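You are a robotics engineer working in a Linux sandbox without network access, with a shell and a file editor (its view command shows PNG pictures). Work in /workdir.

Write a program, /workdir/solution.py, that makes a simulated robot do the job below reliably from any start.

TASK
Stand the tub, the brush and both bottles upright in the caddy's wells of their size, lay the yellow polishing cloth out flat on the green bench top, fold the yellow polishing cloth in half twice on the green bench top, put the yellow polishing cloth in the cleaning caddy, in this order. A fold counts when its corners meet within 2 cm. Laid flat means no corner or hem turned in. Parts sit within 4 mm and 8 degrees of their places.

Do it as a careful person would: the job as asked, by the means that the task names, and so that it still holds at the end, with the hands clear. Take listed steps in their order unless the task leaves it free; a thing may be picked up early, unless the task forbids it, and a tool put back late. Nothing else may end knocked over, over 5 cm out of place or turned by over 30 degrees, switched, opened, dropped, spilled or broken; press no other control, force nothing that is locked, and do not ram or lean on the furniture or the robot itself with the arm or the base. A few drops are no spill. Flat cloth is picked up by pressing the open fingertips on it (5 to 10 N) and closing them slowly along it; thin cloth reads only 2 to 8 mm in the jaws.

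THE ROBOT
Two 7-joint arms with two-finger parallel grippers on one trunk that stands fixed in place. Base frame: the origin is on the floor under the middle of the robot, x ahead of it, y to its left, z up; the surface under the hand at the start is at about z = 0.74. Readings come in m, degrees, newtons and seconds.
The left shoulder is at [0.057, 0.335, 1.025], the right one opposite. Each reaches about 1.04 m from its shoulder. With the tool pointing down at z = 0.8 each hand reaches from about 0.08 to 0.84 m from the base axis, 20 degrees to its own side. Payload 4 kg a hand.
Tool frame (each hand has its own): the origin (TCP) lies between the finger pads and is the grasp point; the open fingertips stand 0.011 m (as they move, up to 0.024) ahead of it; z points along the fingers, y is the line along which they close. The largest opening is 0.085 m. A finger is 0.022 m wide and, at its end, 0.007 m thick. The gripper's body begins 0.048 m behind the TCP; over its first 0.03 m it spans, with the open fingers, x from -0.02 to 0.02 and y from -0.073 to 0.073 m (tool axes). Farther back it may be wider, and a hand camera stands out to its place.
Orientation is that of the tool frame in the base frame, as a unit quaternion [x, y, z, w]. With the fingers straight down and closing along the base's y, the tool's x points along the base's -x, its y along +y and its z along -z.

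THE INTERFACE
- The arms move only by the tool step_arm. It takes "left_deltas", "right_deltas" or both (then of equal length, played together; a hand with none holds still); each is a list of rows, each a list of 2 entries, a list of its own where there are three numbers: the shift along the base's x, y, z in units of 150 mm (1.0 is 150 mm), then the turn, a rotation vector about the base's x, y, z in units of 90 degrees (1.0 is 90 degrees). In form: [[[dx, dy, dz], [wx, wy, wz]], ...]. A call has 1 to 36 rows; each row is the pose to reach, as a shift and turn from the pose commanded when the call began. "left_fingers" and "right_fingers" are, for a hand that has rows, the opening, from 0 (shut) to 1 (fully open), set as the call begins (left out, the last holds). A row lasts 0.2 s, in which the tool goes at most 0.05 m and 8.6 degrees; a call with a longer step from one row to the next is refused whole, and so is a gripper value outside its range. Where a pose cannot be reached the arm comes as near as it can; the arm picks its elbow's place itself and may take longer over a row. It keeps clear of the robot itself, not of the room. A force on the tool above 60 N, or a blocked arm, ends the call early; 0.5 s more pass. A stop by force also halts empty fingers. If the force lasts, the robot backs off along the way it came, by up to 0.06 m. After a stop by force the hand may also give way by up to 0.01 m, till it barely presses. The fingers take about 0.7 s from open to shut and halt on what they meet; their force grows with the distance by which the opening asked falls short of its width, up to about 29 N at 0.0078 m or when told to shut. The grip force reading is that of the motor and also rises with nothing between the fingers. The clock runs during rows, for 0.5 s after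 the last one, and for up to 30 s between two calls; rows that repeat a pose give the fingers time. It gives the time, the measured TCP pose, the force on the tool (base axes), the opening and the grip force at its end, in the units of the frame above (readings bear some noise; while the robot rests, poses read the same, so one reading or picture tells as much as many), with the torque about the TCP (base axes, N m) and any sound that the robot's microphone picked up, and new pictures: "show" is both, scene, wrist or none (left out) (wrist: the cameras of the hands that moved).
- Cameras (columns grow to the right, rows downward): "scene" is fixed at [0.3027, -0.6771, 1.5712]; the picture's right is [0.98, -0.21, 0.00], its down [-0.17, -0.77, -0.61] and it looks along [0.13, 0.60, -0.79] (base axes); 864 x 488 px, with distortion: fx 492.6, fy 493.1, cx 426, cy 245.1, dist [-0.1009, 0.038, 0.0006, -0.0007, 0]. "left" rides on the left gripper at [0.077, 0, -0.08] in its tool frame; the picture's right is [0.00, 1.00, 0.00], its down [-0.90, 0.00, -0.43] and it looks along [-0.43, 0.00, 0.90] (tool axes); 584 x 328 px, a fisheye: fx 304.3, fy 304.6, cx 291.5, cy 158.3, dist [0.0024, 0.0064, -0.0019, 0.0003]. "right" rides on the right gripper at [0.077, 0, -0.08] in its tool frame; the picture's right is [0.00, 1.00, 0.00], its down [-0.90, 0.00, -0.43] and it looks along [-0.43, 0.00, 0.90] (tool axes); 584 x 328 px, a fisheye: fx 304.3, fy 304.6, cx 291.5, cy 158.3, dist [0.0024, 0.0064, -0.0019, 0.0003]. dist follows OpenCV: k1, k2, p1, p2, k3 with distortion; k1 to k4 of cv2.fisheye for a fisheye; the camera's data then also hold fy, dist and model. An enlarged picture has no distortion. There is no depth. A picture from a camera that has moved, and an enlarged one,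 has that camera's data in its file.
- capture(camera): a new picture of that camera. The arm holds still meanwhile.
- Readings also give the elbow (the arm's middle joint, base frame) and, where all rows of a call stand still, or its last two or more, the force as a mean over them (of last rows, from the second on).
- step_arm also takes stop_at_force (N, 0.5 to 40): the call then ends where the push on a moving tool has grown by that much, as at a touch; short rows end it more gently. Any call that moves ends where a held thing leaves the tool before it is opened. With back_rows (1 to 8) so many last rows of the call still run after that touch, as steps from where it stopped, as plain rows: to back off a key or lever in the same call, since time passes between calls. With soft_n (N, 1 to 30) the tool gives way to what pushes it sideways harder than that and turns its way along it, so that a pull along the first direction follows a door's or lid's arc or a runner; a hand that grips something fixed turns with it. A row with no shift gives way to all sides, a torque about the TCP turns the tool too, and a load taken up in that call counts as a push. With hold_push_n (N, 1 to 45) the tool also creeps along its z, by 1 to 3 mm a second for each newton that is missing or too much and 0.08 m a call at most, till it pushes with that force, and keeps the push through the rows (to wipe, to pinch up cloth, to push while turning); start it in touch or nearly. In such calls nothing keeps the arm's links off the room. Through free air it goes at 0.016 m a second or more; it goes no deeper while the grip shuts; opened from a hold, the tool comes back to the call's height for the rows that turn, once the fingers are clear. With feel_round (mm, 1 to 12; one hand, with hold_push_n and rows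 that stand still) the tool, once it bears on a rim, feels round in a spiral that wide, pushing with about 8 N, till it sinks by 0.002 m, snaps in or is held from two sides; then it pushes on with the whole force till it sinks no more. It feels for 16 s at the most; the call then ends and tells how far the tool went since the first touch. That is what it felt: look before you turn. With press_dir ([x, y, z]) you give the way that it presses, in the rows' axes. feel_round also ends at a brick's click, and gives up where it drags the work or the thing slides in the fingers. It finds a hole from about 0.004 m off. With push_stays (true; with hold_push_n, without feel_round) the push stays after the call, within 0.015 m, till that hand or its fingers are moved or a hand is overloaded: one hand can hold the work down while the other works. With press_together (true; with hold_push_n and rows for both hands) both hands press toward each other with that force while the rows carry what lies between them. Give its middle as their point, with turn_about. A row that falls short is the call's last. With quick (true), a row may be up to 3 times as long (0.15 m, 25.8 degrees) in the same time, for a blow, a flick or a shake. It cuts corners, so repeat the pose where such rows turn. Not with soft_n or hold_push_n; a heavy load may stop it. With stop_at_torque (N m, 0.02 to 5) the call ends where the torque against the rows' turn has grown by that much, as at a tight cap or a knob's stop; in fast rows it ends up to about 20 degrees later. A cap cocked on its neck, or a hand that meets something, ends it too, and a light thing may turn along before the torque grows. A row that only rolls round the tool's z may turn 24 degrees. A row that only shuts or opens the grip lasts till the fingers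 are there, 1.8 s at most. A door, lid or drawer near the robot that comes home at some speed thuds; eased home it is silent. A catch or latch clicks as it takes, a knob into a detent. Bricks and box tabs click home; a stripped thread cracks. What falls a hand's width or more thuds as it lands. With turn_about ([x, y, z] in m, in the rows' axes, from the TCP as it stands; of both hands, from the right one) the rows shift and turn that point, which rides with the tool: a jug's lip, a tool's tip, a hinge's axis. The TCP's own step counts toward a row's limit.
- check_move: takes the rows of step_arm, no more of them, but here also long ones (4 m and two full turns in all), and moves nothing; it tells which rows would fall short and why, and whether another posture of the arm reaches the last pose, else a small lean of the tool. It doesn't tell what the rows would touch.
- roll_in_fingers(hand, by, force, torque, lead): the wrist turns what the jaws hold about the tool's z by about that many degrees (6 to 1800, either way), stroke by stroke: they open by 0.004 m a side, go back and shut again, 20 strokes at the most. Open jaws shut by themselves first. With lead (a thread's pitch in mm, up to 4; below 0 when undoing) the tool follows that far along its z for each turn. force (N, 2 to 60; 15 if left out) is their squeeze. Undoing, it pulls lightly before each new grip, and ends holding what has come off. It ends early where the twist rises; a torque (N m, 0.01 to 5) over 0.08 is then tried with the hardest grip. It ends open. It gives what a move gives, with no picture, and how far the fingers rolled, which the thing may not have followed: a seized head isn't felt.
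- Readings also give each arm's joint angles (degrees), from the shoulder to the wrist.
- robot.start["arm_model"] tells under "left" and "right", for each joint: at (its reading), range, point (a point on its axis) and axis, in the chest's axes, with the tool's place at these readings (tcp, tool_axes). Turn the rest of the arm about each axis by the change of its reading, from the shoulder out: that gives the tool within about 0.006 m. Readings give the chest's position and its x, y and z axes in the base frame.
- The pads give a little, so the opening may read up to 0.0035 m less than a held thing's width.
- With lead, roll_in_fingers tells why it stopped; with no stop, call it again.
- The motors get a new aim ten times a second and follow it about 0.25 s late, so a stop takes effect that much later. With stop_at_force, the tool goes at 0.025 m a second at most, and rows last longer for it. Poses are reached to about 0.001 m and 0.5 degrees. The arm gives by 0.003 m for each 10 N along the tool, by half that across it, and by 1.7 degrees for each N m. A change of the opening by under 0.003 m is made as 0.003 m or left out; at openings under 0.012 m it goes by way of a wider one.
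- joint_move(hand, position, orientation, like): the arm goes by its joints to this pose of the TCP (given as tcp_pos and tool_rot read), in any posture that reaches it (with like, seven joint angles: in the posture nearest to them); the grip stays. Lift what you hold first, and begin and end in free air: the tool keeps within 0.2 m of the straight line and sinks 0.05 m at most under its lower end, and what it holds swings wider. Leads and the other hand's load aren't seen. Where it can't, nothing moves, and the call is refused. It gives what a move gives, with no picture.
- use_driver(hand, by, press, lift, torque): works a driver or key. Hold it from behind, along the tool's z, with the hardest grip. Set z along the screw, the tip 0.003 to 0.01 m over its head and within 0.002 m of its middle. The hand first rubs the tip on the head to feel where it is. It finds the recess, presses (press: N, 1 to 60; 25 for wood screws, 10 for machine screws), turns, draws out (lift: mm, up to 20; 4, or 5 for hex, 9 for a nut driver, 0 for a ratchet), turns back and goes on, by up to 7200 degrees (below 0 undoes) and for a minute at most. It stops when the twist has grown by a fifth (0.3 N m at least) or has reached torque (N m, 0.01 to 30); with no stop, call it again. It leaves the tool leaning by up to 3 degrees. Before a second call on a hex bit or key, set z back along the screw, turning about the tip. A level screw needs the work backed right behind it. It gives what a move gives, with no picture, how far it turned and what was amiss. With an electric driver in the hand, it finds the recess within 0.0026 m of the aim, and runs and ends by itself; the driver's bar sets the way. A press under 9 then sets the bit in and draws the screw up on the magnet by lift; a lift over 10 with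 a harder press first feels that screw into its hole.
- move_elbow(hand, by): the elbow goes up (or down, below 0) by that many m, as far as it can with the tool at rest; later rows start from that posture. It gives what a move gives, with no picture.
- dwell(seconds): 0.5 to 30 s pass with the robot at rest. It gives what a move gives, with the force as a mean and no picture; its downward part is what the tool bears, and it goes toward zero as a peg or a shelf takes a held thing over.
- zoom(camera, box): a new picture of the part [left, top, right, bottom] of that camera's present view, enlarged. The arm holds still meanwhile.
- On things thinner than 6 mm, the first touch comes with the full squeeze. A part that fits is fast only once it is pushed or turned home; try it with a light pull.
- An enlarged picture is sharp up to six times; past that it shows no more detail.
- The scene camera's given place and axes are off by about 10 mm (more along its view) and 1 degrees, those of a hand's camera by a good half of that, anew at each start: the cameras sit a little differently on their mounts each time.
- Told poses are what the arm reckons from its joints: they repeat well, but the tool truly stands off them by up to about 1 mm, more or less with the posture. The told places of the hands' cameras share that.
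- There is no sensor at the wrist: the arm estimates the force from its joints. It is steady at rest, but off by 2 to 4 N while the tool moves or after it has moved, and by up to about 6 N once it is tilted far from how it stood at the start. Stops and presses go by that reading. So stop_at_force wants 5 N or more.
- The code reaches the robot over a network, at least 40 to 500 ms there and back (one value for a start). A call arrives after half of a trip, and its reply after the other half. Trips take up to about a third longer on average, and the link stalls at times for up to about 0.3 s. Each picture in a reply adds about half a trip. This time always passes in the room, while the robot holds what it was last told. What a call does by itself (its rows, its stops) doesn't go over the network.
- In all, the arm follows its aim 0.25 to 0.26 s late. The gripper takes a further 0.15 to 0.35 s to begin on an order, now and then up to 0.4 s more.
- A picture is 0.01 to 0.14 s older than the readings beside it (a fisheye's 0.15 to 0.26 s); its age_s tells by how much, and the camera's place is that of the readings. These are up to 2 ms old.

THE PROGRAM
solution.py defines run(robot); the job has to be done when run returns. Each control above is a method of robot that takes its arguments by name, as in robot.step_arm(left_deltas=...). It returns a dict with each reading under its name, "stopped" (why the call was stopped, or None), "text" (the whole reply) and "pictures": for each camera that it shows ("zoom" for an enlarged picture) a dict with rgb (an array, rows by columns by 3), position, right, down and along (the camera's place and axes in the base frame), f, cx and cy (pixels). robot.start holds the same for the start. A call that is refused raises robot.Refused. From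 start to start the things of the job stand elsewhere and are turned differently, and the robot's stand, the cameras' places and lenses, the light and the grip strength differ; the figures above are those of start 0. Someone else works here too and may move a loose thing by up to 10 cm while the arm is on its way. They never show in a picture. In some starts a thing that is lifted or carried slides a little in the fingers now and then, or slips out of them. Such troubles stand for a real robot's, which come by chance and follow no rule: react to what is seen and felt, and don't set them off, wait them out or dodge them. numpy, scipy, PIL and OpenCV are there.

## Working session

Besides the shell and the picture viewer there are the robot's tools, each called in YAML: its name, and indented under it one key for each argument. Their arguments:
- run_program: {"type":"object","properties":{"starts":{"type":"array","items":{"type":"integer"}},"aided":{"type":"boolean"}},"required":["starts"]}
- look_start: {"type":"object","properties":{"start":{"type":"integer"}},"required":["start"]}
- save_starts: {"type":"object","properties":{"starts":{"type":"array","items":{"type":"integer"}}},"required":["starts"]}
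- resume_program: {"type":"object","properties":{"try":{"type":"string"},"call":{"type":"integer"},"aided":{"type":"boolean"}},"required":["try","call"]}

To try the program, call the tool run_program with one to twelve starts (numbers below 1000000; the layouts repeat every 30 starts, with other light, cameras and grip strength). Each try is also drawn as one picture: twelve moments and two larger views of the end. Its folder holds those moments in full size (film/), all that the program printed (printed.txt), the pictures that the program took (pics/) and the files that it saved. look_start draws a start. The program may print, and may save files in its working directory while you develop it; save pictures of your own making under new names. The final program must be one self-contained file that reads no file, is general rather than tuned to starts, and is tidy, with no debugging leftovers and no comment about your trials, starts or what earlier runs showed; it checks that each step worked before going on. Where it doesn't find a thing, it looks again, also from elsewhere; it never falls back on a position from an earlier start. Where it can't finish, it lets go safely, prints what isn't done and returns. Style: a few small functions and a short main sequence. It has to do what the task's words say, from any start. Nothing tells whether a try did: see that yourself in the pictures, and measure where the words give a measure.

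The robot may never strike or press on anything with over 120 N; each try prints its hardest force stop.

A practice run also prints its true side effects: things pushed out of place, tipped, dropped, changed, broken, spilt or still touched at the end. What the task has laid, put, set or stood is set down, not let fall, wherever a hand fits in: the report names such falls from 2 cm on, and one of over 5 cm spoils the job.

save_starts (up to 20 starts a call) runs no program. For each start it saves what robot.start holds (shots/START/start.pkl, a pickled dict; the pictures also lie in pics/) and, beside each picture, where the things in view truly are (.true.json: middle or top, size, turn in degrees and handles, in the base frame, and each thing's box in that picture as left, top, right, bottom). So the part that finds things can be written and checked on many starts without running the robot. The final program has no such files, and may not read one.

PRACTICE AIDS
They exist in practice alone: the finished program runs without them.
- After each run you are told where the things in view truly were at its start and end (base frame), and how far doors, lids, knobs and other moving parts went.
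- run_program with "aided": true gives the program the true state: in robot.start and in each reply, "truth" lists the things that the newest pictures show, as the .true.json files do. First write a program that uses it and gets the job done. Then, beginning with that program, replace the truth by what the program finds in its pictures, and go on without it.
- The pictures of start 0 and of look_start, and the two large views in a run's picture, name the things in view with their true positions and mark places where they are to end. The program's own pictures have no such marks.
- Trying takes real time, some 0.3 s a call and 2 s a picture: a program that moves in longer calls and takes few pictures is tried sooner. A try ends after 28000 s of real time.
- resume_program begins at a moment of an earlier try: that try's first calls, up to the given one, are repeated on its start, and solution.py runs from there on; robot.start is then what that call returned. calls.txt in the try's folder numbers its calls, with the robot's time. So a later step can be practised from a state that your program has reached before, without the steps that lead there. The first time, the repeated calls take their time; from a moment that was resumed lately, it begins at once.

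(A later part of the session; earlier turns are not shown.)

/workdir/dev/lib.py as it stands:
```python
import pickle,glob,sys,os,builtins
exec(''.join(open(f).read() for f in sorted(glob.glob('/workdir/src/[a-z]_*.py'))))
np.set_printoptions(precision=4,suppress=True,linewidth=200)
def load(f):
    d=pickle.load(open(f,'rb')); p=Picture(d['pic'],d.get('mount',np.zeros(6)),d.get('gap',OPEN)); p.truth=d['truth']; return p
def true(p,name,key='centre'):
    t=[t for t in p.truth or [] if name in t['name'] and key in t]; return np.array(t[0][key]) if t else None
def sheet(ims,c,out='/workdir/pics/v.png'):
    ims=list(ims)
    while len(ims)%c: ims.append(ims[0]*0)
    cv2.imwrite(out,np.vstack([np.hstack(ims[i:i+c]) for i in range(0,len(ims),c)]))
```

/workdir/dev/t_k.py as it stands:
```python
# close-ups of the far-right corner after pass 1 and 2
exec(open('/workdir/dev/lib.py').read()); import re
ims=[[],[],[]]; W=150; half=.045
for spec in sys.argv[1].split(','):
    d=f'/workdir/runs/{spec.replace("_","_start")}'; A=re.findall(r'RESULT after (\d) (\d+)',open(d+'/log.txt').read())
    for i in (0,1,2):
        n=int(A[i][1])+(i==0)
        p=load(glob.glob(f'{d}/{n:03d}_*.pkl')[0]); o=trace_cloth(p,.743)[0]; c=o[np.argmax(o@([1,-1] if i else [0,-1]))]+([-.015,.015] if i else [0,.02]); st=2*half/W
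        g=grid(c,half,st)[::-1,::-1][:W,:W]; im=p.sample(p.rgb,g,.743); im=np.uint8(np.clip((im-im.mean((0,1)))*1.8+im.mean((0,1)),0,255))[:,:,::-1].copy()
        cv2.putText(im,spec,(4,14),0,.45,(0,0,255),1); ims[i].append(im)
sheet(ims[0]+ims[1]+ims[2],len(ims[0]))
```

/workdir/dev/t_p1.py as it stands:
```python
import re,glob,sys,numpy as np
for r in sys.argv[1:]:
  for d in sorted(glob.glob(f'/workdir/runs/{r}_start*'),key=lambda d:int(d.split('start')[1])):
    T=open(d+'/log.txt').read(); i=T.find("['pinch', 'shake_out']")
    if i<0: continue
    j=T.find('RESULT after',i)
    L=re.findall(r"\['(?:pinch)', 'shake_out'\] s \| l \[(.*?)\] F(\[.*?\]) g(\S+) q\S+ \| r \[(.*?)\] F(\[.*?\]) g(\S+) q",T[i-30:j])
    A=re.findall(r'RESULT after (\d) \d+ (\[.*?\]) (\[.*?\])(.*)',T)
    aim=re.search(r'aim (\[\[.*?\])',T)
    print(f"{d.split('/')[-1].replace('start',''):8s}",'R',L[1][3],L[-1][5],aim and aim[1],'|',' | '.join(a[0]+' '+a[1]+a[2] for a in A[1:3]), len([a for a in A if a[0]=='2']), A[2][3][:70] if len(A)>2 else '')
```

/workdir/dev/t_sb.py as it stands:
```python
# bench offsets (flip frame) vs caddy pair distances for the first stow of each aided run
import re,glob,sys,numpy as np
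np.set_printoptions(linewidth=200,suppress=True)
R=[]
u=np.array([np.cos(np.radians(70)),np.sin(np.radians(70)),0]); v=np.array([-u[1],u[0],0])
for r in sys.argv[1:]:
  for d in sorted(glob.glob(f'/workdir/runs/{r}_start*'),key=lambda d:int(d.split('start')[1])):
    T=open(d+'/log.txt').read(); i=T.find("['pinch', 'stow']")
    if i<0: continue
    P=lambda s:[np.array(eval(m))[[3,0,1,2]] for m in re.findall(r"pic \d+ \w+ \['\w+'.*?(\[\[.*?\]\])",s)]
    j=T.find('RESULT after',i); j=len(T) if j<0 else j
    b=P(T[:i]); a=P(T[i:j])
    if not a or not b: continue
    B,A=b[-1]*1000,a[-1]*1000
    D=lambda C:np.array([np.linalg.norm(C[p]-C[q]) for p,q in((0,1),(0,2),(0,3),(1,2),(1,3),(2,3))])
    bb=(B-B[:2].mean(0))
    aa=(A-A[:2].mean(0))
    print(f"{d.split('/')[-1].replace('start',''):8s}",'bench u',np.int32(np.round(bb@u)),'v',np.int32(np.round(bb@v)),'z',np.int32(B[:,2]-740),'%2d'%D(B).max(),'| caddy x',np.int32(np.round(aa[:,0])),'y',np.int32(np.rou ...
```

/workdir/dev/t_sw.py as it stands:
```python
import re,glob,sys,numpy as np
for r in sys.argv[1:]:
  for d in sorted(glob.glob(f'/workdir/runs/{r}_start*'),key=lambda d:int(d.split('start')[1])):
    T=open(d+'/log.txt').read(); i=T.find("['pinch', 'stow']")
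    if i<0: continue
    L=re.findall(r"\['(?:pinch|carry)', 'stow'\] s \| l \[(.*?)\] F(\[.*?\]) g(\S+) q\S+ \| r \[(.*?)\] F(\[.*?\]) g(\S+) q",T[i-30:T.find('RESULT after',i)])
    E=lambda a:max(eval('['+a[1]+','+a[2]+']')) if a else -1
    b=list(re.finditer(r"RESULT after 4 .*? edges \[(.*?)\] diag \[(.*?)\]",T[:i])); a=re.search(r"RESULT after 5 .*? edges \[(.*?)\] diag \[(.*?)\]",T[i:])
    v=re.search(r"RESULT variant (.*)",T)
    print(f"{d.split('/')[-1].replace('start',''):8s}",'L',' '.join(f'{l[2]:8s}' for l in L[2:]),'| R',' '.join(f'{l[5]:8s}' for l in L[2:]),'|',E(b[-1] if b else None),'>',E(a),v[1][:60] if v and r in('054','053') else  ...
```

run_program:
  starts: [7,12,22,1,16,20,4,10,14,9,13,15]
  aided: true

```text
start 7: the program ran to its end; ended at 288 s after 107 calls; force stops 0; side effects: none; picture: runs/058_start7/film.png
truly, at the start (base frame, m): cleaning caddy middle [0.44, 0.168, 0.754], turned -88.0 degrees; green swab tub middle [0.268, 0.258, 0.78], turned -90.0 degrees; blue screen spray middle [0.268, 0.128, 0.792], turned -90.0 degrees; red keyboard brush middle [0.268, 0.19, 0.78], turned -90.0 degrees; orange dropper bottle middle [0.268, 0.07, 0.779], turned -90.0 degrees; yellow polishing cloth middle [0.395, -0.237, 0.759], its own corners [[0.462, -0.26, 0.741], [0.472, -0.166, 0.741], [0.305, -0.254, 0.741], [0.391, -0.363, 0.741]], 25% lying open; green bench top top [0.53, -0.255, 0.74], turned -90.0 degrees; cleaning caddy top [0.439, 0.202, 0.744], turned -88.0 degrees; bottle tray middle [0.268, 0.17, 0.744], turned -90.0 degrees
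truly, at the end (base frame, m): cleaning caddy middle [0.44, 0.168, 0.754], turned -88.0 degrees; green swab tub middle [0.268, 0.258, 0.78], turned -90.0 degrees; blue screen spray middle [0.268, 0.128, 0.792], turned -90.0 degrees; red keyboard brush middle [0.268, 0.19, 0.78], turned -90.0 degrees; orange dropper bottle middle [0.268, 0.07, 0.779], turned -90.0 degrees; yellow polishing cloth middle [0.473, 0.21, 0.751], its own corners [[0.545, 0.134, 0.756], [0.543, 0.138, 0.762], [0.543, 0.135, 0.762], [0.544, 0.136, 0.754]], 24% lying open; green bench top top [0.53, -0.255, 0.74], turned -90.0 degrees; cleaning caddy top [0.439, 0.202, 0.744], turned -88.0 degrees; bottle tray middle [0.268, 0.17, 0.744], turned -90.0 degrees

start 12: the program ran to its end; ended at 277 s after 101 calls; force stops 0; side effects: none; picture: runs/058_start12/film.png
truly, at the start (base frame, m): cleaning caddy middle [0.443, 0.207, 0.754], turned -91.0 degrees; green swab tub middle [0.257, 0.243, 0.78], turned -93.0 degrees; blue screen spray middle [0.25, 0.113, 0.792], turned -93.0 degrees; red keyboard brush middle [0.253, 0.175, 0.78], turned -93.0 degrees; orange dropper bottle middle [0.247, 0.055, 0.779], turned -93.0 degrees; yellow polishing cloth middle [0.395, -0.237, 0.759], its own corners [[0.462, -0.26, 0.741], [0.472, -0.166, 0.741], [0.305, -0.254, 0.741], [0.391, -0.363, 0.741]], 25% lying open; green bench top top [0.53, -0.255, 0.74], turned -90.0 degrees; cleaning caddy top [0.444, 0.241, 0.744], turned -91.0 degrees; bottle tray middle [0.252, 0.155, 0.744], turned -93.0 degrees
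truly, at the end (base frame, m): cleaning caddy middle [0.443, 0.207, 0.754], turned -91.0 degrees; green swab tub middle [0.257, 0.243, 0.78], turned -93.0 degrees; blue screen spray middle [0.25, 0.113, 0.792], turned -93.0 degrees; red keyboard brush middle [0.253, 0.175, 0.78], turned -93.0 degrees; orange dropper bottle middle [0.247, 0.055, 0.779], turned -93.0 degrees; yellow polishing cloth middle [0.485, 0.249, 0.751], its own corners [[0.544, 0.172, 0.772], [0.54, 0.182, 0.781], [0.54, 0.177, 0.772], [0.545, 0.175, 0.771]], 23% lying open; green bench top top [0.53, -0.255, 0.74], turned -90.0 degrees; cleaning caddy top [0.444, 0.241, 0.744], turned -91.0 degrees; bottle tray middle [0.252, 0.155, 0.744], turned -93.0 degrees

start 22: the program ran to its end; ended at 290 s after 101 calls; force stops 0; side effects: none; picture: runs/058_start22/film.png
truly, at the start (base frame, m): cleaning caddy middle [0.454, 0.161, 0.754], turned -90.0 degrees; green swab tub middle [0.269, 0.282, 0.78], turned -97.0 degrees; blue screen spray middle [0.254, 0.153, 0.792], turned -97.0 degrees; red keyboard brush middle [0.261, 0.215, 0.78], turned -97.0 degrees; orange dropper bottle middle [0.248, 0.096, 0.779], turned -97.0 degrees; yellow polishing cloth middle [0.395, -0.237, 0.759], its own corners [[0.462, -0.26, 0.741], [0.472, -0.166, 0.741], [0.305, -0.254, 0.741], [0.391, -0.363, 0.741]], 25% lying open; green bench top top [0.53, -0.255, 0.74], turned -90.0 degrees; cleaning caddy top [0.453, 0.195, 0.744], turned -90.0 degrees
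truly, at the end (base frame, m): cleaning caddy middle [0.454, 0.161, 0.754], turned -90.0 degrees; green swab tub middle [0.269, 0.282, 0.78], turned -97.0 degrees; blue screen spray middle [0.254, 0.153, 0.792], turned -97.0 degrees; red keyboard brush middle [0.261, 0.215, 0.78], turned -97.0 degrees; orange dropper bottle middle [0.248, 0.096, 0.779], turned -97.0 degrees; yellow polishing cloth middle [0.49, 0.203, 0.751], its own corners [[0.556, 0.129, 0.763], [0.553, 0.131, 0.774], [0.549, 0.13, 0.775], [0.557, 0.133, 0.761]], 23% lying open; green bench top top [0.53, -0.255, 0.74], turned -90.0 degrees; cleaning caddy top [0.453, 0.195, 0.744], turned -90.0 degrees; bottle tray middle [0.259, 0.195, 0.744], turned -97.0 degrees

start 1: the program ran to its end; ended at 288 s after 101 calls; force stops 0; side effects: none; picture: runs/058_start1/film.png
truly, at the start (base frame, m): cleaning caddy middle [0.447, 0.107, 0.754], turned -92.0 degrees; green swab tub middle [0.26, 0.196, 0.78], turned -94.0 degrees; blue screen spray middle [0.251, 0.067, 0.792], turned -94.0 degrees; red keyboard brush middle [0.255, 0.129, 0.78], turned -94.0 degrees; orange dropper bottle middle [0.248, 0.009, 0.779], turned -94.0 degrees; yellow polishing cloth middle [0.395, -0.287, 0.759], its own corners [[0.462, -0.31, 0.741], [0.472, -0.216, 0.741], [0.305, -0.304, 0.741], [0.391, -0.413, 0.741]], 25% lying open; green bench top top [0.53, -0.305, 0.74], turned -90.0 degrees; cleaning caddy top [0.448, 0.141, 0.744], turned -92.0 degrees; bottle tray middle [0.254, 0.109, 0.744], turned -94.0 degrees
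truly, at the end (base frame, m): cleaning caddy middle [0.447, 0.107, 0.754], turned -92.0 degrees; green swab tub middle [0.26, 0.196, 0.78], turned -94.0 degrees; blue screen spray middle [0.251, 0.067, 0.792], turned -94.0 degrees; red keyboard brush middle [0.255, 0.129, 0.78], turned -94.0 degrees; orange dropper bottle middle [0.248, 0.009, 0.779], turned -94.0 degrees; yellow polishing cloth middle [0.493, 0.154, 0.752], its own corners [[0.549, 0.078, 0.773], [0.542, 0.08, 0.775], [0.544, 0.072, 0.772], [0.55, 0.086, 0.774]], 23% lying open; green bench top top [0.53, -0.305, 0.74], turned -90.0 degrees; cleaning caddy top [0.448, 0.141, 0.744], turned -92.0 degrees; bottle tray middle [0.254, 0.109, 0.744], turned -94.0 degrees

start 16: the program ran to its end; ended at 269 s after 107 calls; force stops 0; side effects: none; picture: runs/058_start16/film.png
truly, at the start (base frame, m): cleaning caddy middle [0.449, 0.189, 0.754], turned -92.0 degrees; green swab tub middle [0.268, 0.269, 0.78], turned -97.0 degrees; blue screen spray middle [0.253, 0.14, 0.792], turned -97.0 degrees; red keyboard brush middle [0.26, 0.202, 0.78], turned -97.0 degrees; orange dropper bottle middle [0.247, 0.082, 0.779], turned -97.0 degrees; yellow polishing cloth middle [0.395, -0.237, 0.759], its own corners [[0.462, -0.26, 0.741], [0.472, -0.166, 0.741], [0.305, -0.254, 0.741], [0.391, -0.363, 0.741]], 25% lying open; green bench top top [0.53, -0.255, 0.74], turned -90.0 degrees; cleaning caddy top [0.45, 0.223, 0.744], turned -92.0 degrees; bottle tray middle [0.258, 0.182, 0.744], turned -97.0 degrees
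truly, at the end (base frame, m): cleaning caddy middle [0.449, 0.189, 0.754], turned -92.0 degrees; green swab tub middle [0.268, 0.269, 0.78], turned -97.0 degrees; blue screen spray middle [0.253, 0.14, 0.792], turned -97.0 degrees; red keyboard brush middle [0.26, 0.202, 0.78], turned -97.0 degrees; orange dropper bottle middle [0.247, 0.082, 0.779], turned -97.0 degrees; yellow polishing cloth middle [0.483, 0.232, 0.75], its own corners [[0.551, 0.153, 0.76], [0.551, 0.156, 0.764], [0.55, 0.156, 0.766], [0.551, 0.158, 0.754]], 24% lying open; green bench top top [0.53, -0.255, 0.74], turned -90.0 degrees; cleaning caddy top [0.45, 0.223, 0.744], turned -92.0 degrees; bottle tray middle [0.258, 0.182, 0.744], turned -97.0 degrees

start 20: the program ran to its end; ended at 274 s after 104 calls; force stops 0; side effects: none; picture: runs/058_start20/film.png
truly, at the start (base frame, m): cleaning caddy middle [0.499, 0.206, 0.754], turned -90.0 degrees; green swab tub middle [0.304, 0.243, 0.78], turned -85.0 degrees; blue screen spray middle [0.315, 0.114, 0.792], turned -85.0 degrees; red keyboard brush middle [0.31, 0.175, 0.78], turned -85.0 degrees; orange dropper bottle middle [0.319, 0.056, 0.779], turned -85.0 degrees; yellow polishing cloth middle [0.445, -0.237, 0.759], its own corners [[0.512, -0.26, 0.741], [0.522, -0.166, 0.741], [0.355, -0.254, 0.741], [0.441, -0.363, 0.741]], 25% lying open; green bench top top [0.58, -0.255, 0.74], turned -90.0 degrees; cleaning caddy top [0.499, 0.24, 0.744], turned -90.0 degrees; bottle tray middle [0.312, 0.156, 0.744], turned -85.0 degrees
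truly, at the end (base frame, m): cleaning caddy middle [0.499, 0.206, 0.754], turned -90.0 degrees; green swab tub middle [0.304, 0.243, 0.78], turned -85.0 degrees; blue screen spray middle [0.315, 0.114, 0.792], turned -85.0 degrees; red keyboard brush middle [0.31, 0.175, 0.78], turned -85.0 degrees; orange dropper bottle middle [0.319, 0.056, 0.779], turned -85.0 degrees; yellow polishing cloth middle [0.54, 0.254, 0.752], its own corners [[0.601, 0.171, 0.765], [0.597, 0.178, 0.767], [0.595, 0.177, 0.767], [0.602, 0.183, 0.764]], 22% lying open; green bench top top [0.58, -0.255, 0.74], turned -90.0 degrees; cleaning caddy top [0.499, 0.24, 0.744], turned -90.0 degrees; bottle tray middle [0.312, 0.156, 0.744], turned -85.0 degrees

start 4: the program ran to its end; ended at 277 s after 107 calls; force stops 0; side effects: none; picture: runs/058_start4/film.png
truly, at the start (base frame, m): cleaning caddy middle [0.44, 0.063, 0.754], turned -92.0 degrees; green swab tub middle [0.258, 0.167, 0.78], turned -92.0 degrees; blue screen spray middle [0.252, 0.037, 0.792], turned -92.0 degrees; red keyboard brush middle [0.255, 0.099, 0.78], turned -92.0 degrees; orange dropper bottle middle [0.25, -0.021, 0.779], turned -92.0 degrees; yellow polishing cloth middle [0.395, -0.337, 0.759], its own corners [[0.462, -0.36, 0.741], [0.472, -0.266, 0.741], [0.305, -0.354, 0.741], [0.391, -0.463, 0.741]], 25% lying open; green bench top top [0.53, -0.355, 0.74], turned -90.0 degrees; cleaning caddy top [0.441, 0.097, 0.744], turned -92.0 degrees; bottle tray middle [0.254, 0.079, 0.744], turned -92.0 degrees
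truly, at the end (base frame, m): cleaning caddy middle [0.44, 0.063, 0.754], turned -92.0 degrees; green swab tub middle [0.258, 0.167, 0.78], turned -92.0 degrees; blue screen spray middle [0.252, 0.037, 0.792], turned -92.0 degrees; red keyboard brush middle [0.255, 0.099, 0.78], turned -92.0 degrees; orange dropper bottle middle [0.25, -0.021, 0.779], turned -92.0 degrees; yellow polishing cloth middle [0.477, 0.11, 0.75], its own corners [[0.542, 0.038, 0.768], [0.536, 0.043, 0.778], [0.537, 0.039, 0.773], [0.543, 0.045, 0.764]], 24% lying open; green bench top top [0.53, -0.355, 0.74], turned -90.0 degrees; cleaning caddy top [0.441, 0.097, 0.744], turned -92.0 degrees; bottle tray middle [0.254, 0.079, 0.744], turned -92.0 degrees

start 10: the program ran to its end; ended at 255 s after 101 calls; force stops 0; side effects: none; picture: runs/058_start10/film.png
truly, at the start (base frame, m): cleaning caddy middle [0.437, 0.266, 0.754], turned -90.0 degrees; green swab tub middle [0.263, 0.325, 0.78], turned -89.0 degrees; blue screen spray middle [0.265, 0.195, 0.792], turned -89.0 degrees; red keyboard brush middle [0.264, 0.257, 0.78], turned -89.0 degrees; orange dropper bottle middle [0.266, 0.137, 0.779], turned -89.0 degrees; yellow polishing cloth middle [0.395, -0.187, 0.759], its own corners [[0.462, -0.21, 0.741], [0.472, -0.116, 0.741], [0.305, -0.204, 0.741], [0.391, -0.313, 0.741]], 25% lying open; green bench top top [0.53, -0.205, 0.74], turned -90.0 degrees; cleaning caddy top [0.437, 0.3, 0.744], turned -90.0 degrees; bottle tray middle [0.264, 0.237, 0.744], turned -89.0 degrees
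truly, at the end (base frame, m): cleaning caddy middle [0.437, 0.266, 0.754], turned -90.0 degrees; green swab tub middle [0.263, 0.325, 0.78], turned -89.0 degrees; blue screen spray middle [0.265, 0.195, 0.792], turned -89.0 degrees; red keyboard brush middle [0.264, 0.257, 0.78], turned -89.0 degrees; orange dropper bottle middle [0.266, 0.137, 0.779], turned -89.0 degrees; yellow polishing cloth middle [0.479, 0.31, 0.752], its own corners [[0.54, 0.229, 0.768], [0.539, 0.239, 0.783], [0.533, 0.241, 0.776], [0.54, 0.239, 0.765]], 24% lying open; green bench top top [0.53, -0.205, 0.74], turned -90.0 degrees; cleaning caddy top [0.437, 0.3, 0.744], turned -90.0 degrees; bottle tray middle [0.264, 0.237, 0.744], turned -89.0 degrees

start 14: the program ran to its end; ended at 352 s after 124 calls; force stops 0; side effects: none; picture: runs/058_start14/film.png
truly, at the start (base frame, m): cleaning caddy middle [0.444, 0.074, 0.754], turned -91.0 degrees; green swab tub middle [0.265, 0.16, 0.78], turned -96.0 degrees; blue screen spray middle [0.251, 0.03, 0.792], turned -96.0 degrees; red keyboard brush middle [0.257, 0.092, 0.78], turned -96.0 degrees; orange dropper bottle middle [0.244, -0.027, 0.779], turned -96.0 degrees; yellow polishing cloth middle [0.395, -0.337, 0.759], its own corners [[0.462, -0.36, 0.741], [0.472, -0.266, 0.741], [0.305, -0.354, 0.741], [0.391, -0.463, 0.741]], 25% lying open; green bench top top [0.53, -0.355, 0.74], turned -90.0 degrees; cleaning caddy top [0.445, 0.108, 0.744], turned -91.0 degrees; bottle tray middle [0.255, 0.072, 0.744], turned -96.0 degrees
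truly, at the end (base frame, m): cleaning caddy middle [0.444, 0.074, 0.754], turned -91.0 degrees; green swab tub middle [0.265, 0.16, 0.78], turned -96.0 degrees; blue screen spray middle [0.251, 0.03, 0.792], turned -96.0 degrees; red keyboard brush middle [0.257, 0.092, 0.78], turned -96.0 degrees; orange dropper bottle middle [0.244, -0.027, 0.779], turned -96.0 degrees; yellow polishing cloth middle [0.485, 0.113, 0.752], its own corners [[0.544, 0.027, 0.755], [0.546, 0.032, 0.766], [0.544, 0.031, 0.765], [0.545, 0.037, 0.754]], 23% lying open; green bench top top [0.53, -0.355, 0.74], turned -90.0 degrees; cleaning caddy top [0.445, 0.108, 0.744], turned -91.0 degrees; bottle tray middle [0.255, 0.072, 0.744], turned -96.0 degrees

start 9: the program ran to its end; ended at 260 s after 98 calls; force stops 0; side effects: none; picture: runs/058_start9/film.png
truly, at the start (base frame, m): cleaning caddy middle [0.502, 0.157, 0.754], turned -88.0 degrees; green swab tub middle [0.311, 0.287, 0.78], turned -88.0 degrees; blue screen spray middle [0.315, 0.157, 0.792], turned -88.0 degrees; red keyboard brush middle [0.313, 0.219, 0.78], turned -88.0 degrees; orange dropper bottle middle [0.317, 0.099, 0.779], turned -88.0 degrees; yellow polishing cloth middle [0.445, -0.237, 0.759], its own corners [[0.512, -0.26, 0.741], [0.522, -0.166, 0.741], [0.355, -0.254, 0.741], [0.441, -0.363, 0.741]], 25% lying open; green bench top top [0.58, -0.255, 0.74], turned -90.0 degrees; cleaning caddy top [0.501, 0.191, 0.744], turned -88.0 degrees; bottle tray middle [0.314, 0.199, 0.744], turned -88.0 degrees
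truly, at the end (base frame, m): cleaning caddy middle [0.502, 0.157, 0.754], turned -88.0 degrees; green swab tub middle [0.311, 0.287, 0.78], turned -88.0 degrees; blue screen spray middle [0.315, 0.157, 0.792], turned -88.0 degrees; red keyboard brush middle [0.313, 0.219, 0.78], turned -88.0 degrees; orange dropper bottle middle [0.317, 0.099, 0.779], turned -88.0 degrees; yellow polishing cloth middle [0.538, 0.199, 0.751], its own corners [[0.601, 0.116, 0.753], [0.602, 0.12, 0.764], [0.602, 0.128, 0.766], [0.602, 0.122, 0.753]], 23% lying open; green bench top top [0.58, -0.255, 0.74], turned -90.0 degrees; cleaning caddy top [0.501, 0.191, 0.744], turned -88.0 degrees; bottle tray middle [0.314, 0.199, 0.744], turned -88.0 degrees

start 13: the program ran to its end; ended at 311 s after 119 calls; force stops 0; side effects: polishing cloth is still touched; picture: runs/058_start13/film.png
truly, at the start (base frame, m): cleaning caddy middle [0.495, 0.158, 0.754], turned -91.0 degrees; green swab tub middle [0.308, 0.288, 0.78], turned -90.0 degrees; blue screen spray middle [0.309, 0.158, 0.792], turned -90.0 degrees; red keyboard brush middle [0.308, 0.22, 0.78], turned -90.0 degrees; orange dropper bottle middle [0.309, 0.1, 0.779], turned -90.0 degrees; yellow polishing cloth middle [0.445, -0.237, 0.759], its own corners [[0.512, -0.26, 0.741], [0.522, -0.166, 0.741], [0.355, -0.254, 0.741], [0.441, -0.363, 0.741]], 25% lying open; green bench top top [0.58, -0.255, 0.74], turned -90.0 degrees; cleaning caddy top [0.496, 0.192, 0.744], turned -91.0 degrees; bottle tray middle [0.308, 0.2, 0.744], turned -90.0 degrees
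truly, at the end (base frame, m): cleaning caddy middle [0.495, 0.158, 0.754], turned -91.0 degrees; green swab tub middle [0.308, 0.288, 0.78], turned -90.0 degrees; blue screen spray middle [0.309, 0.158, 0.792], turned -90.0 degrees; red keyboard brush middle [0.308, 0.22, 0.78], turned -90.0 degrees; orange dropper bottle middle [0.309, 0.1, 0.779], turned -90.0 degrees; yellow polishing cloth middle [0.612, -0.219, 0.759], its own corners [[0.528, -0.247, 0.744], [0.603, -0.248, 0.741], [0.604, -0.278, 0.741], [0.534, -0.248, 0.741]], 20% lying open; green bench top top [0.58, -0.255, 0.74], turned -90.0 degrees; cleaning caddy top [0.496, 0.192, 0.744], turned -91.0 degrees; bottle tray middle [0.308, 0.2, 0.744], turned -90.0 degrees

start 15: the program ran to its end; ended at 272 s after 101 calls; force stops 0; side effects: none; picture: runs/058_start15/film.png
truly, at the start (base frame, m): cleaning caddy middle [0.499, 0.114, 0.754], turned -90.0 degrees; green swab tub middle [0.324, 0.199, 0.78], turned -91.0 degrees; blue screen spray middle [0.32, 0.069, 0.792], turned -91.0 degrees; red keyboard brush middle [0.322, 0.131, 0.78], turned -91.0 degrees; orange dropper bottle middle [0.319, 0.011, 0.779], turned -91.0 degrees; yellow polishing cloth middle [0.445, -0.287, 0.759], its own corners [[0.512, -0.31, 0.741], [0.522, -0.216, 0.741], [0.355, -0.304, 0.741], [0.441, -0.413, 0.741]], 25% lying open; green bench top top [0.58, -0.305, 0.74], turned -90.0 degrees; cleaning caddy top [0.5, 0.148, 0.744], turned -90.0 degrees; bottle tray middle [0.321, 0.111, 0.744], turned -91.0 degrees
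truly, at the end (base frame, m): cleaning caddy middle [0.499, 0.114, 0.754], turned -90.0 degrees; green swab tub middle [0.324, 0.199, 0.78], turned -91.0 degrees; blue screen spray middle [0.32, 0.069, 0.792], turned -91.0 degrees; red keyboard brush middle [0.322, 0.131, 0.78], turned -91.0 degrees; orange dropper bottle middle [0.319, 0.011, 0.779], turned -91.0 degrees; yellow polishing cloth middle [0.541, 0.156, 0.751], its own corners [[0.601, 0.08, 0.774], [0.602, 0.088, 0.782], [0.598, 0.08, 0.769], [0.603, 0.09, 0.771]], 23% lying open; green bench top top [0.58, -0.305, 0.74], turned -90.0 degrees; cleaning caddy top [0.5, 0.148, 0.744], turned -90.0 degrees; bottle tray middle [0.321, 0.111, 0.744], turned -91.0 degrees
```

```bash
cd /workdir; python3 dev/t_p1.py 058 | cut -c1-7,44-230; python3 dev/t_sb.py 058; python3 dev/t_sw.py 058; grep -hE "RESULT after|Trying|Not done|RESULT   (pinched|aim|in caddy|relief)" runs/058_start13/log.txt runs/058_start14/log.txt| cut -c1-170; python3 dev/t_k.py 058_7,058_12,058_22,058_1,058_16,058_20,058_4,058_10,058_14,058_9,058_13,058_15
```

```text
058_1  [0, -1] | 1 [299 270 313 286][ 8  4  8 25] | 2 [314 308 307 307][4 9 7 5] 1  TRUE open 0.98 top 0.753 edges [305, 307, 303, 312] diag [439, 427] z
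058_4  [1, 0] | 1 [292 304 319 300][ 5  2 12 39] | 2 [311 307 311 313][2 6 6 4] 1  TRUE open 0.99 top 0.751 edges [308, 314, 308, 308] diag [442, 433] z
058_7  [1, -1] | 1 [311 309 310 302][ 5  4  4 10] | 2 [311 310 313 310][4 9 1 4] 1  TRUE open 0.99 top 0.753 edges [313, 311, 306, 308] diag [446, 428] z
058_9  1, 0] | 1 [287 308 320 308][ 4  3 12 31] | 2 [313 305 308 309][ 2 10  2 11] 1  TRUE open 0.97 top 0.753 edges [299, 301, 302, 306] diag [434, 419] z
058_10 -2, -3] | 1 [287 296 313 309][10  4  8 44] | 2 [312 308 310 311][2 6 5 5] 1  TRUE open 1.0 top 0.751 edges [309, 313, 308, 308] diag [443, 432] z 
058_12 0, -1] | 1 [298 308 312 305][ 2  4  7 12] | 2 [314 310 306 305][ 2 10  7  5] 1  TRUE open 0.97 top 0.755 edges [301, 307, 305, 314] diag [440, 427] z
058_13 [2, -3] | 1 [275 291 271 308][ 9  2  7 11] | 2 [317 307 281 307][ 3  7  4 10] 3  TRUE open 0.94 top 0.763 edges [308, 280, 301, 310] diag [430, 417] z
058_14 0, -2] | 1 [295 316 320 264][ 8  3 12 13] | 2 [314 313 306 300][ 2 10  6  5] 3  TRUE open 0.96 top 0.756 edges [293, 308, 306, 307] diag [437, 421] z
058_15 0, -1] | 1 [296 298 315 291][10  3  8 34] | 2 [312 309 310 312][2 6 6 3] 1  TRUE open 0.98 top 0.751 edges [307, 313, 309, 310] diag [441, 434] z
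058_16 [0, -2] | 1 [284 290 316 303][ 8  4 11 14] | 2 [311 310 311 310][3 6 6 6] 1  TRUE open 0.99 top 0.752 edges [308, 312, 309, 308] diag [443, 431] z
058_20 [1, -3] | 1 [302 302 308 311][7 3 7 8] | 2 [313 309 308 311][5 6 5 5] 1  TRUE open 0.99 top 0.751 edges [312, 312, 305, 310] diag [442, 433] z
058_22 [0, -2] | 1 [294 288 313 313][21  3  7 12] | 2 [313 311 310 312][2 5 5 4] 1  TRUE open 0.99 top 0.751 edges [310, 313, 308, 309] diag [443, 433] z
058_1    bench u [ 1 -1 -3 -6] v [ 2 -2 -1  0] z [ 1  3 10 10] 12 | caddy x [ 0  0 -8 -6] y [  4  -4  -2 -10] z [34 33 35 32] pairs [ 8 10 15  7  7  8] 
058_4    bench u [ 3 -3 -5 -2] v [ 3 -3  0  3] z [ 1  3 14 15] 15 | caddy x [ 0  0 -6 -6] y [ 4 -4  2 -2] z [24 28 38 33] pairs [ 8 15 12 12  7  6] 
058_7    bench u [ 1 -1  3  1] v [  2  -2 -11  -8] z [ 1  2  9 10] 15 | caddy x [ 0  0 -2 -2] y [ 1 -1  3  0] z [14 16 22 22] pairs [3 8 8 7 6 3] 
058_9    bench u [ 1 -1  6 12] v [  1  -1 -14 -15] z [ 5  7 11 14] 21 | caddy x [0 0 0 0] y [ 3 -3  1  9] z [13 13 24 26] pairs [ 6 11 14 11 17  8] 
058_10   bench u [ 4 -4 -5 -3] v [ 3 -3 -7  0] z [ 1  2 10 13] 16 | caddy x [ 0  0 -1 -7] y [ 5 -5  5  7] z [25 28 43 36] pairs [10 18 13 18 16  9] 
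058_12   bench u [ 1 -1  7  7] v [ 1 -1 -6 -4] z [ 1  2 11 12] 13 | caddy x [ 0  0 -4 -4] y [ 2 -2  8  4] z [31 32 41 32] pairs [ 3 13  5 14  6 10] 
058_14   bench u [ 4 -4 -4  1] v [  4  -4 -12 -11] z [ 2  5 11 11] 19 | caddy x [0 0 2 0] y [ 5 -5  1 -1] z [16 17 28 27] pairs [10 12 12 12 10  3] 
058_15   bench u [ 3 -3 -5 -4] v [ 3 -3 -2  1] z [ 1  3  4 11] 12 | caddy x [ 1 -1  0 -4] y [ 5 -5  3 -5] z [31 34 42 29] pairs [10 11 11 11  5 15] 
058_16   bench u [ 3 -3 -1  2] v [ 3 -3 -7 -9] z [ 1  3  7 11] 15 | caddy x [ 0  0  0 -1] y [ 2 -2  0  0] z [14 20 24 26] pairs [ 7 10 12  5  6  2] 
058_20   bench u [ 6 -6 -2  3] v [-1  1  6  2] z [ 6  5 14 16] 14 | caddy x [ 0  0 -4 -6] y [ 6 -6  1  0] z [24 25 27 27] pairs [12  7  9  8  8  2] 
058_22   bench u [ 2 -2 -4 -3] v [ 2 -2 -4 -3] z [ 1  3  8 12] 12 | caddy x [ 0  0 -4 -8] y [ 2 -2  0 -1] z [21 23 34 35] pairs [ 4 13 16 11 13  4] 
058_1    L 8.8/12   7.6/9    7.2/9    7.2/8    | R 14.4/17  12.8/14  12.0/22  12.0/22  | 12 > 15 
058_4    L 11.5/22  8.8/21   7.3/13   7.7/14   | R 11.9/25  11.2/21  11.2/21  11.2/21  | 15 > 15 
058_7    L 7.7/13   6.5/9    4.8/27   5.3/28   | R 6.5/22   6.7/6    6.7/5    6.7/5    | 15 > 8 
058_9    L 8.9/16   5.9/6    5.9/6    5.9/6    | R 10.7/23  9.2/17   8.9/15   8.9/15   | 21 > 17 
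058_10   L 8.0/12   6.8/10   6.4/9    6.4/9    | R 14.0/18  13.6/17  13.2/16  13.2/16  | 16 > 18 
058_12   L 7.5/18   7.3/16   6.7/16   6.7/15   | R 10.7/29  7.5/13   7.5/12   7.3/11   | 13 > 14 
058_14   L 11.2/12  8.8/10   9.2/10   9.2/10   | R 16.0/15  12.1/14  10.4/10  10.4/10  | 19 > -1 
058_15   L 8.5/10   7.0/8    6.3/6    6.7/7    | R 11.1/20  10.4/19  10.4/18  10.4/14  | 12 > 15 
058_16   L 11.8/22  9.1/16   7.2/9    7.6/10   | R 11.8/22  9.5/16   9.1/15   9.1/16   | 15 > 12 
058_20   L 11.2/23  10.4/22  10.0/22  10.4/22  | R 13.3/14  11.6/22  11.2/23  11.2/23  | 14 > 12 
058_22   L 10.8/15  7.2/20   6.5/17   6.5/17   | R 11.2/20  10.8/20  10.8/20  10.8/20  | 12 > 16 
RESULT   relief 67
RESULT after 0 1 [181 223 210  47] [28 30 20 19] TRUE open 0.25 top 0.803 edges [125, 94, 188, 138] diag [157, 213] z [0, 0, 0, 0]
RESULT   aim [[2, -3], [-37, 18], [43, 38]]
RESULT   pinched [0.0021, 0.0028]
RESULT   relief 24
RESULT after 1 5 [275 291 271 308] [ 9  2  7 11] TRUE open 0.84 top 0.77 edges [292, 278, 302, 256] diag [414, 384] z [0, 0, 22, 0]
RESULT   pinched [0.0024, 0.0024]
RESULT   relief 14
RESULT after 2 6 [317 307 281 307] [ 3  7  4 10] TRUE open 0.94 top 0.763 edges [308, 280, 301, 310] diag [430, 417] z [0, 0, 8, 0]
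RESULT   pinched [0.0028, 0.0024]
RESULT   relief 9
RESULT after 2 7 [305 292 314 312] [ 4  4  5 13] TRUE open 0.96 top 0.757 edges [297, 316, 290, 308] diag [435, 421] z [0, 0, 2, 0]
RESULT   pinched [0.0024, 0.0024]
RESULT   relief 6
RESULT after 2 8 [314 310 311 310] [2 7 7 8] TRUE open 1.0 top 0.752 edges [300, 312, 306, 313] diag [443, 427] z [0, 0, 2, 0]
RESULT   pinched [0.0028, 0.0028]
RESULT   relief 6
RESULT after 3 9 [156 313 154 319] [2 1 6 4] TRUE open 0.52 top 0.757 edges [18, 315, 6, 310] diag [321, 304] z [10, 0, 1, 12]
RESULT   aim [[0, 3]]
RESULT   pinched [0.0038, 0.0119]
RESULT   aim [[6, 5]]
RESULT   relief 41
RESULT after 4 13 [153 154 159 156] [ 1  2  3 11] TRUE open 0.26 top 0.777 edges [18, 27, 117, 108] diag [125, 26] z [13, 36, 8, 10]
RESULT   pinched [0.0049]
Not done the cloth's steps kept failing
RESULT   relief 77
RESULT after 0 2 [169 221 217  52] [24 27 20 20] TRUE open 0.25 top 0.803 edges [125, 94, 188, 138] diag [157, 213] z [0, 0, 0, 0]
RESULT   aim [[0, -2], [-41, 22], [42, 40]]
RESULT   pinched [0.0024, 0.0032]
RESULT   relief 18
RESULT after 1 6 [295 316 320 264] [ 8  3 12 13] TRUE open 0.89 top 0.774 edges [261, 312, 306, 268] diag [439, 365] z [0, 0, 19, 0]
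RESULT   pinched [0.0024, 0.0024]
RESULT   relief 6
RESULT after 2 7 [314 313 306 300] [ 2 10  6  5] TRUE open 0.96 top 0.756 edges [293, 308, 306, 307] diag [437, 421] z [3, 0, 9, 0]
RESULT   pinched [0.0027, 0.0024]
RESULT   relief 11
RESULT after 2 8 [310 294 314 309] [ 4  7  4 11] TRUE open 0.97 top 0.758 edges [297, 313, 287, 307] diag [432, 419] z [0, 0, 13, 0]
RESULT   pinched [0.0024, 0.0024]
RESULT   relief 5
RESULT after 2 9 [317 305 311 310] [5 9 9 9] TRUE open 0.98 top 0.761 edges [295, 307, 293, 312] diag [436, 418] z [0, 5, 1, 0]
RESULT   pinched [0.0027, 0.0024]
RESULT   relief 5
RESULT after 3 10 [156 312 154 320] [1 1 7 5] TRUE open 0.51 top 0.757 edges [17, 312, 7, 308] diag [317, 303] z [12, 4, 7, 12]
RESULT   aim [[2, 7]]
RESULT   pinched [0.0124, 0.0032]
RESULT   aim [[2, -2]]
RESULT   relief 9
RESULT after 4 14 [160 160 157 159] [4 3 2 2] TRUE open 0.27 top 0.758 edges [11, 10, 5, 17] diag [11, 19] z [4, 10, 10, 1]
RESULT   pinched [0.0088, 0.0121]
Not done the cloth's steps kept failing
```

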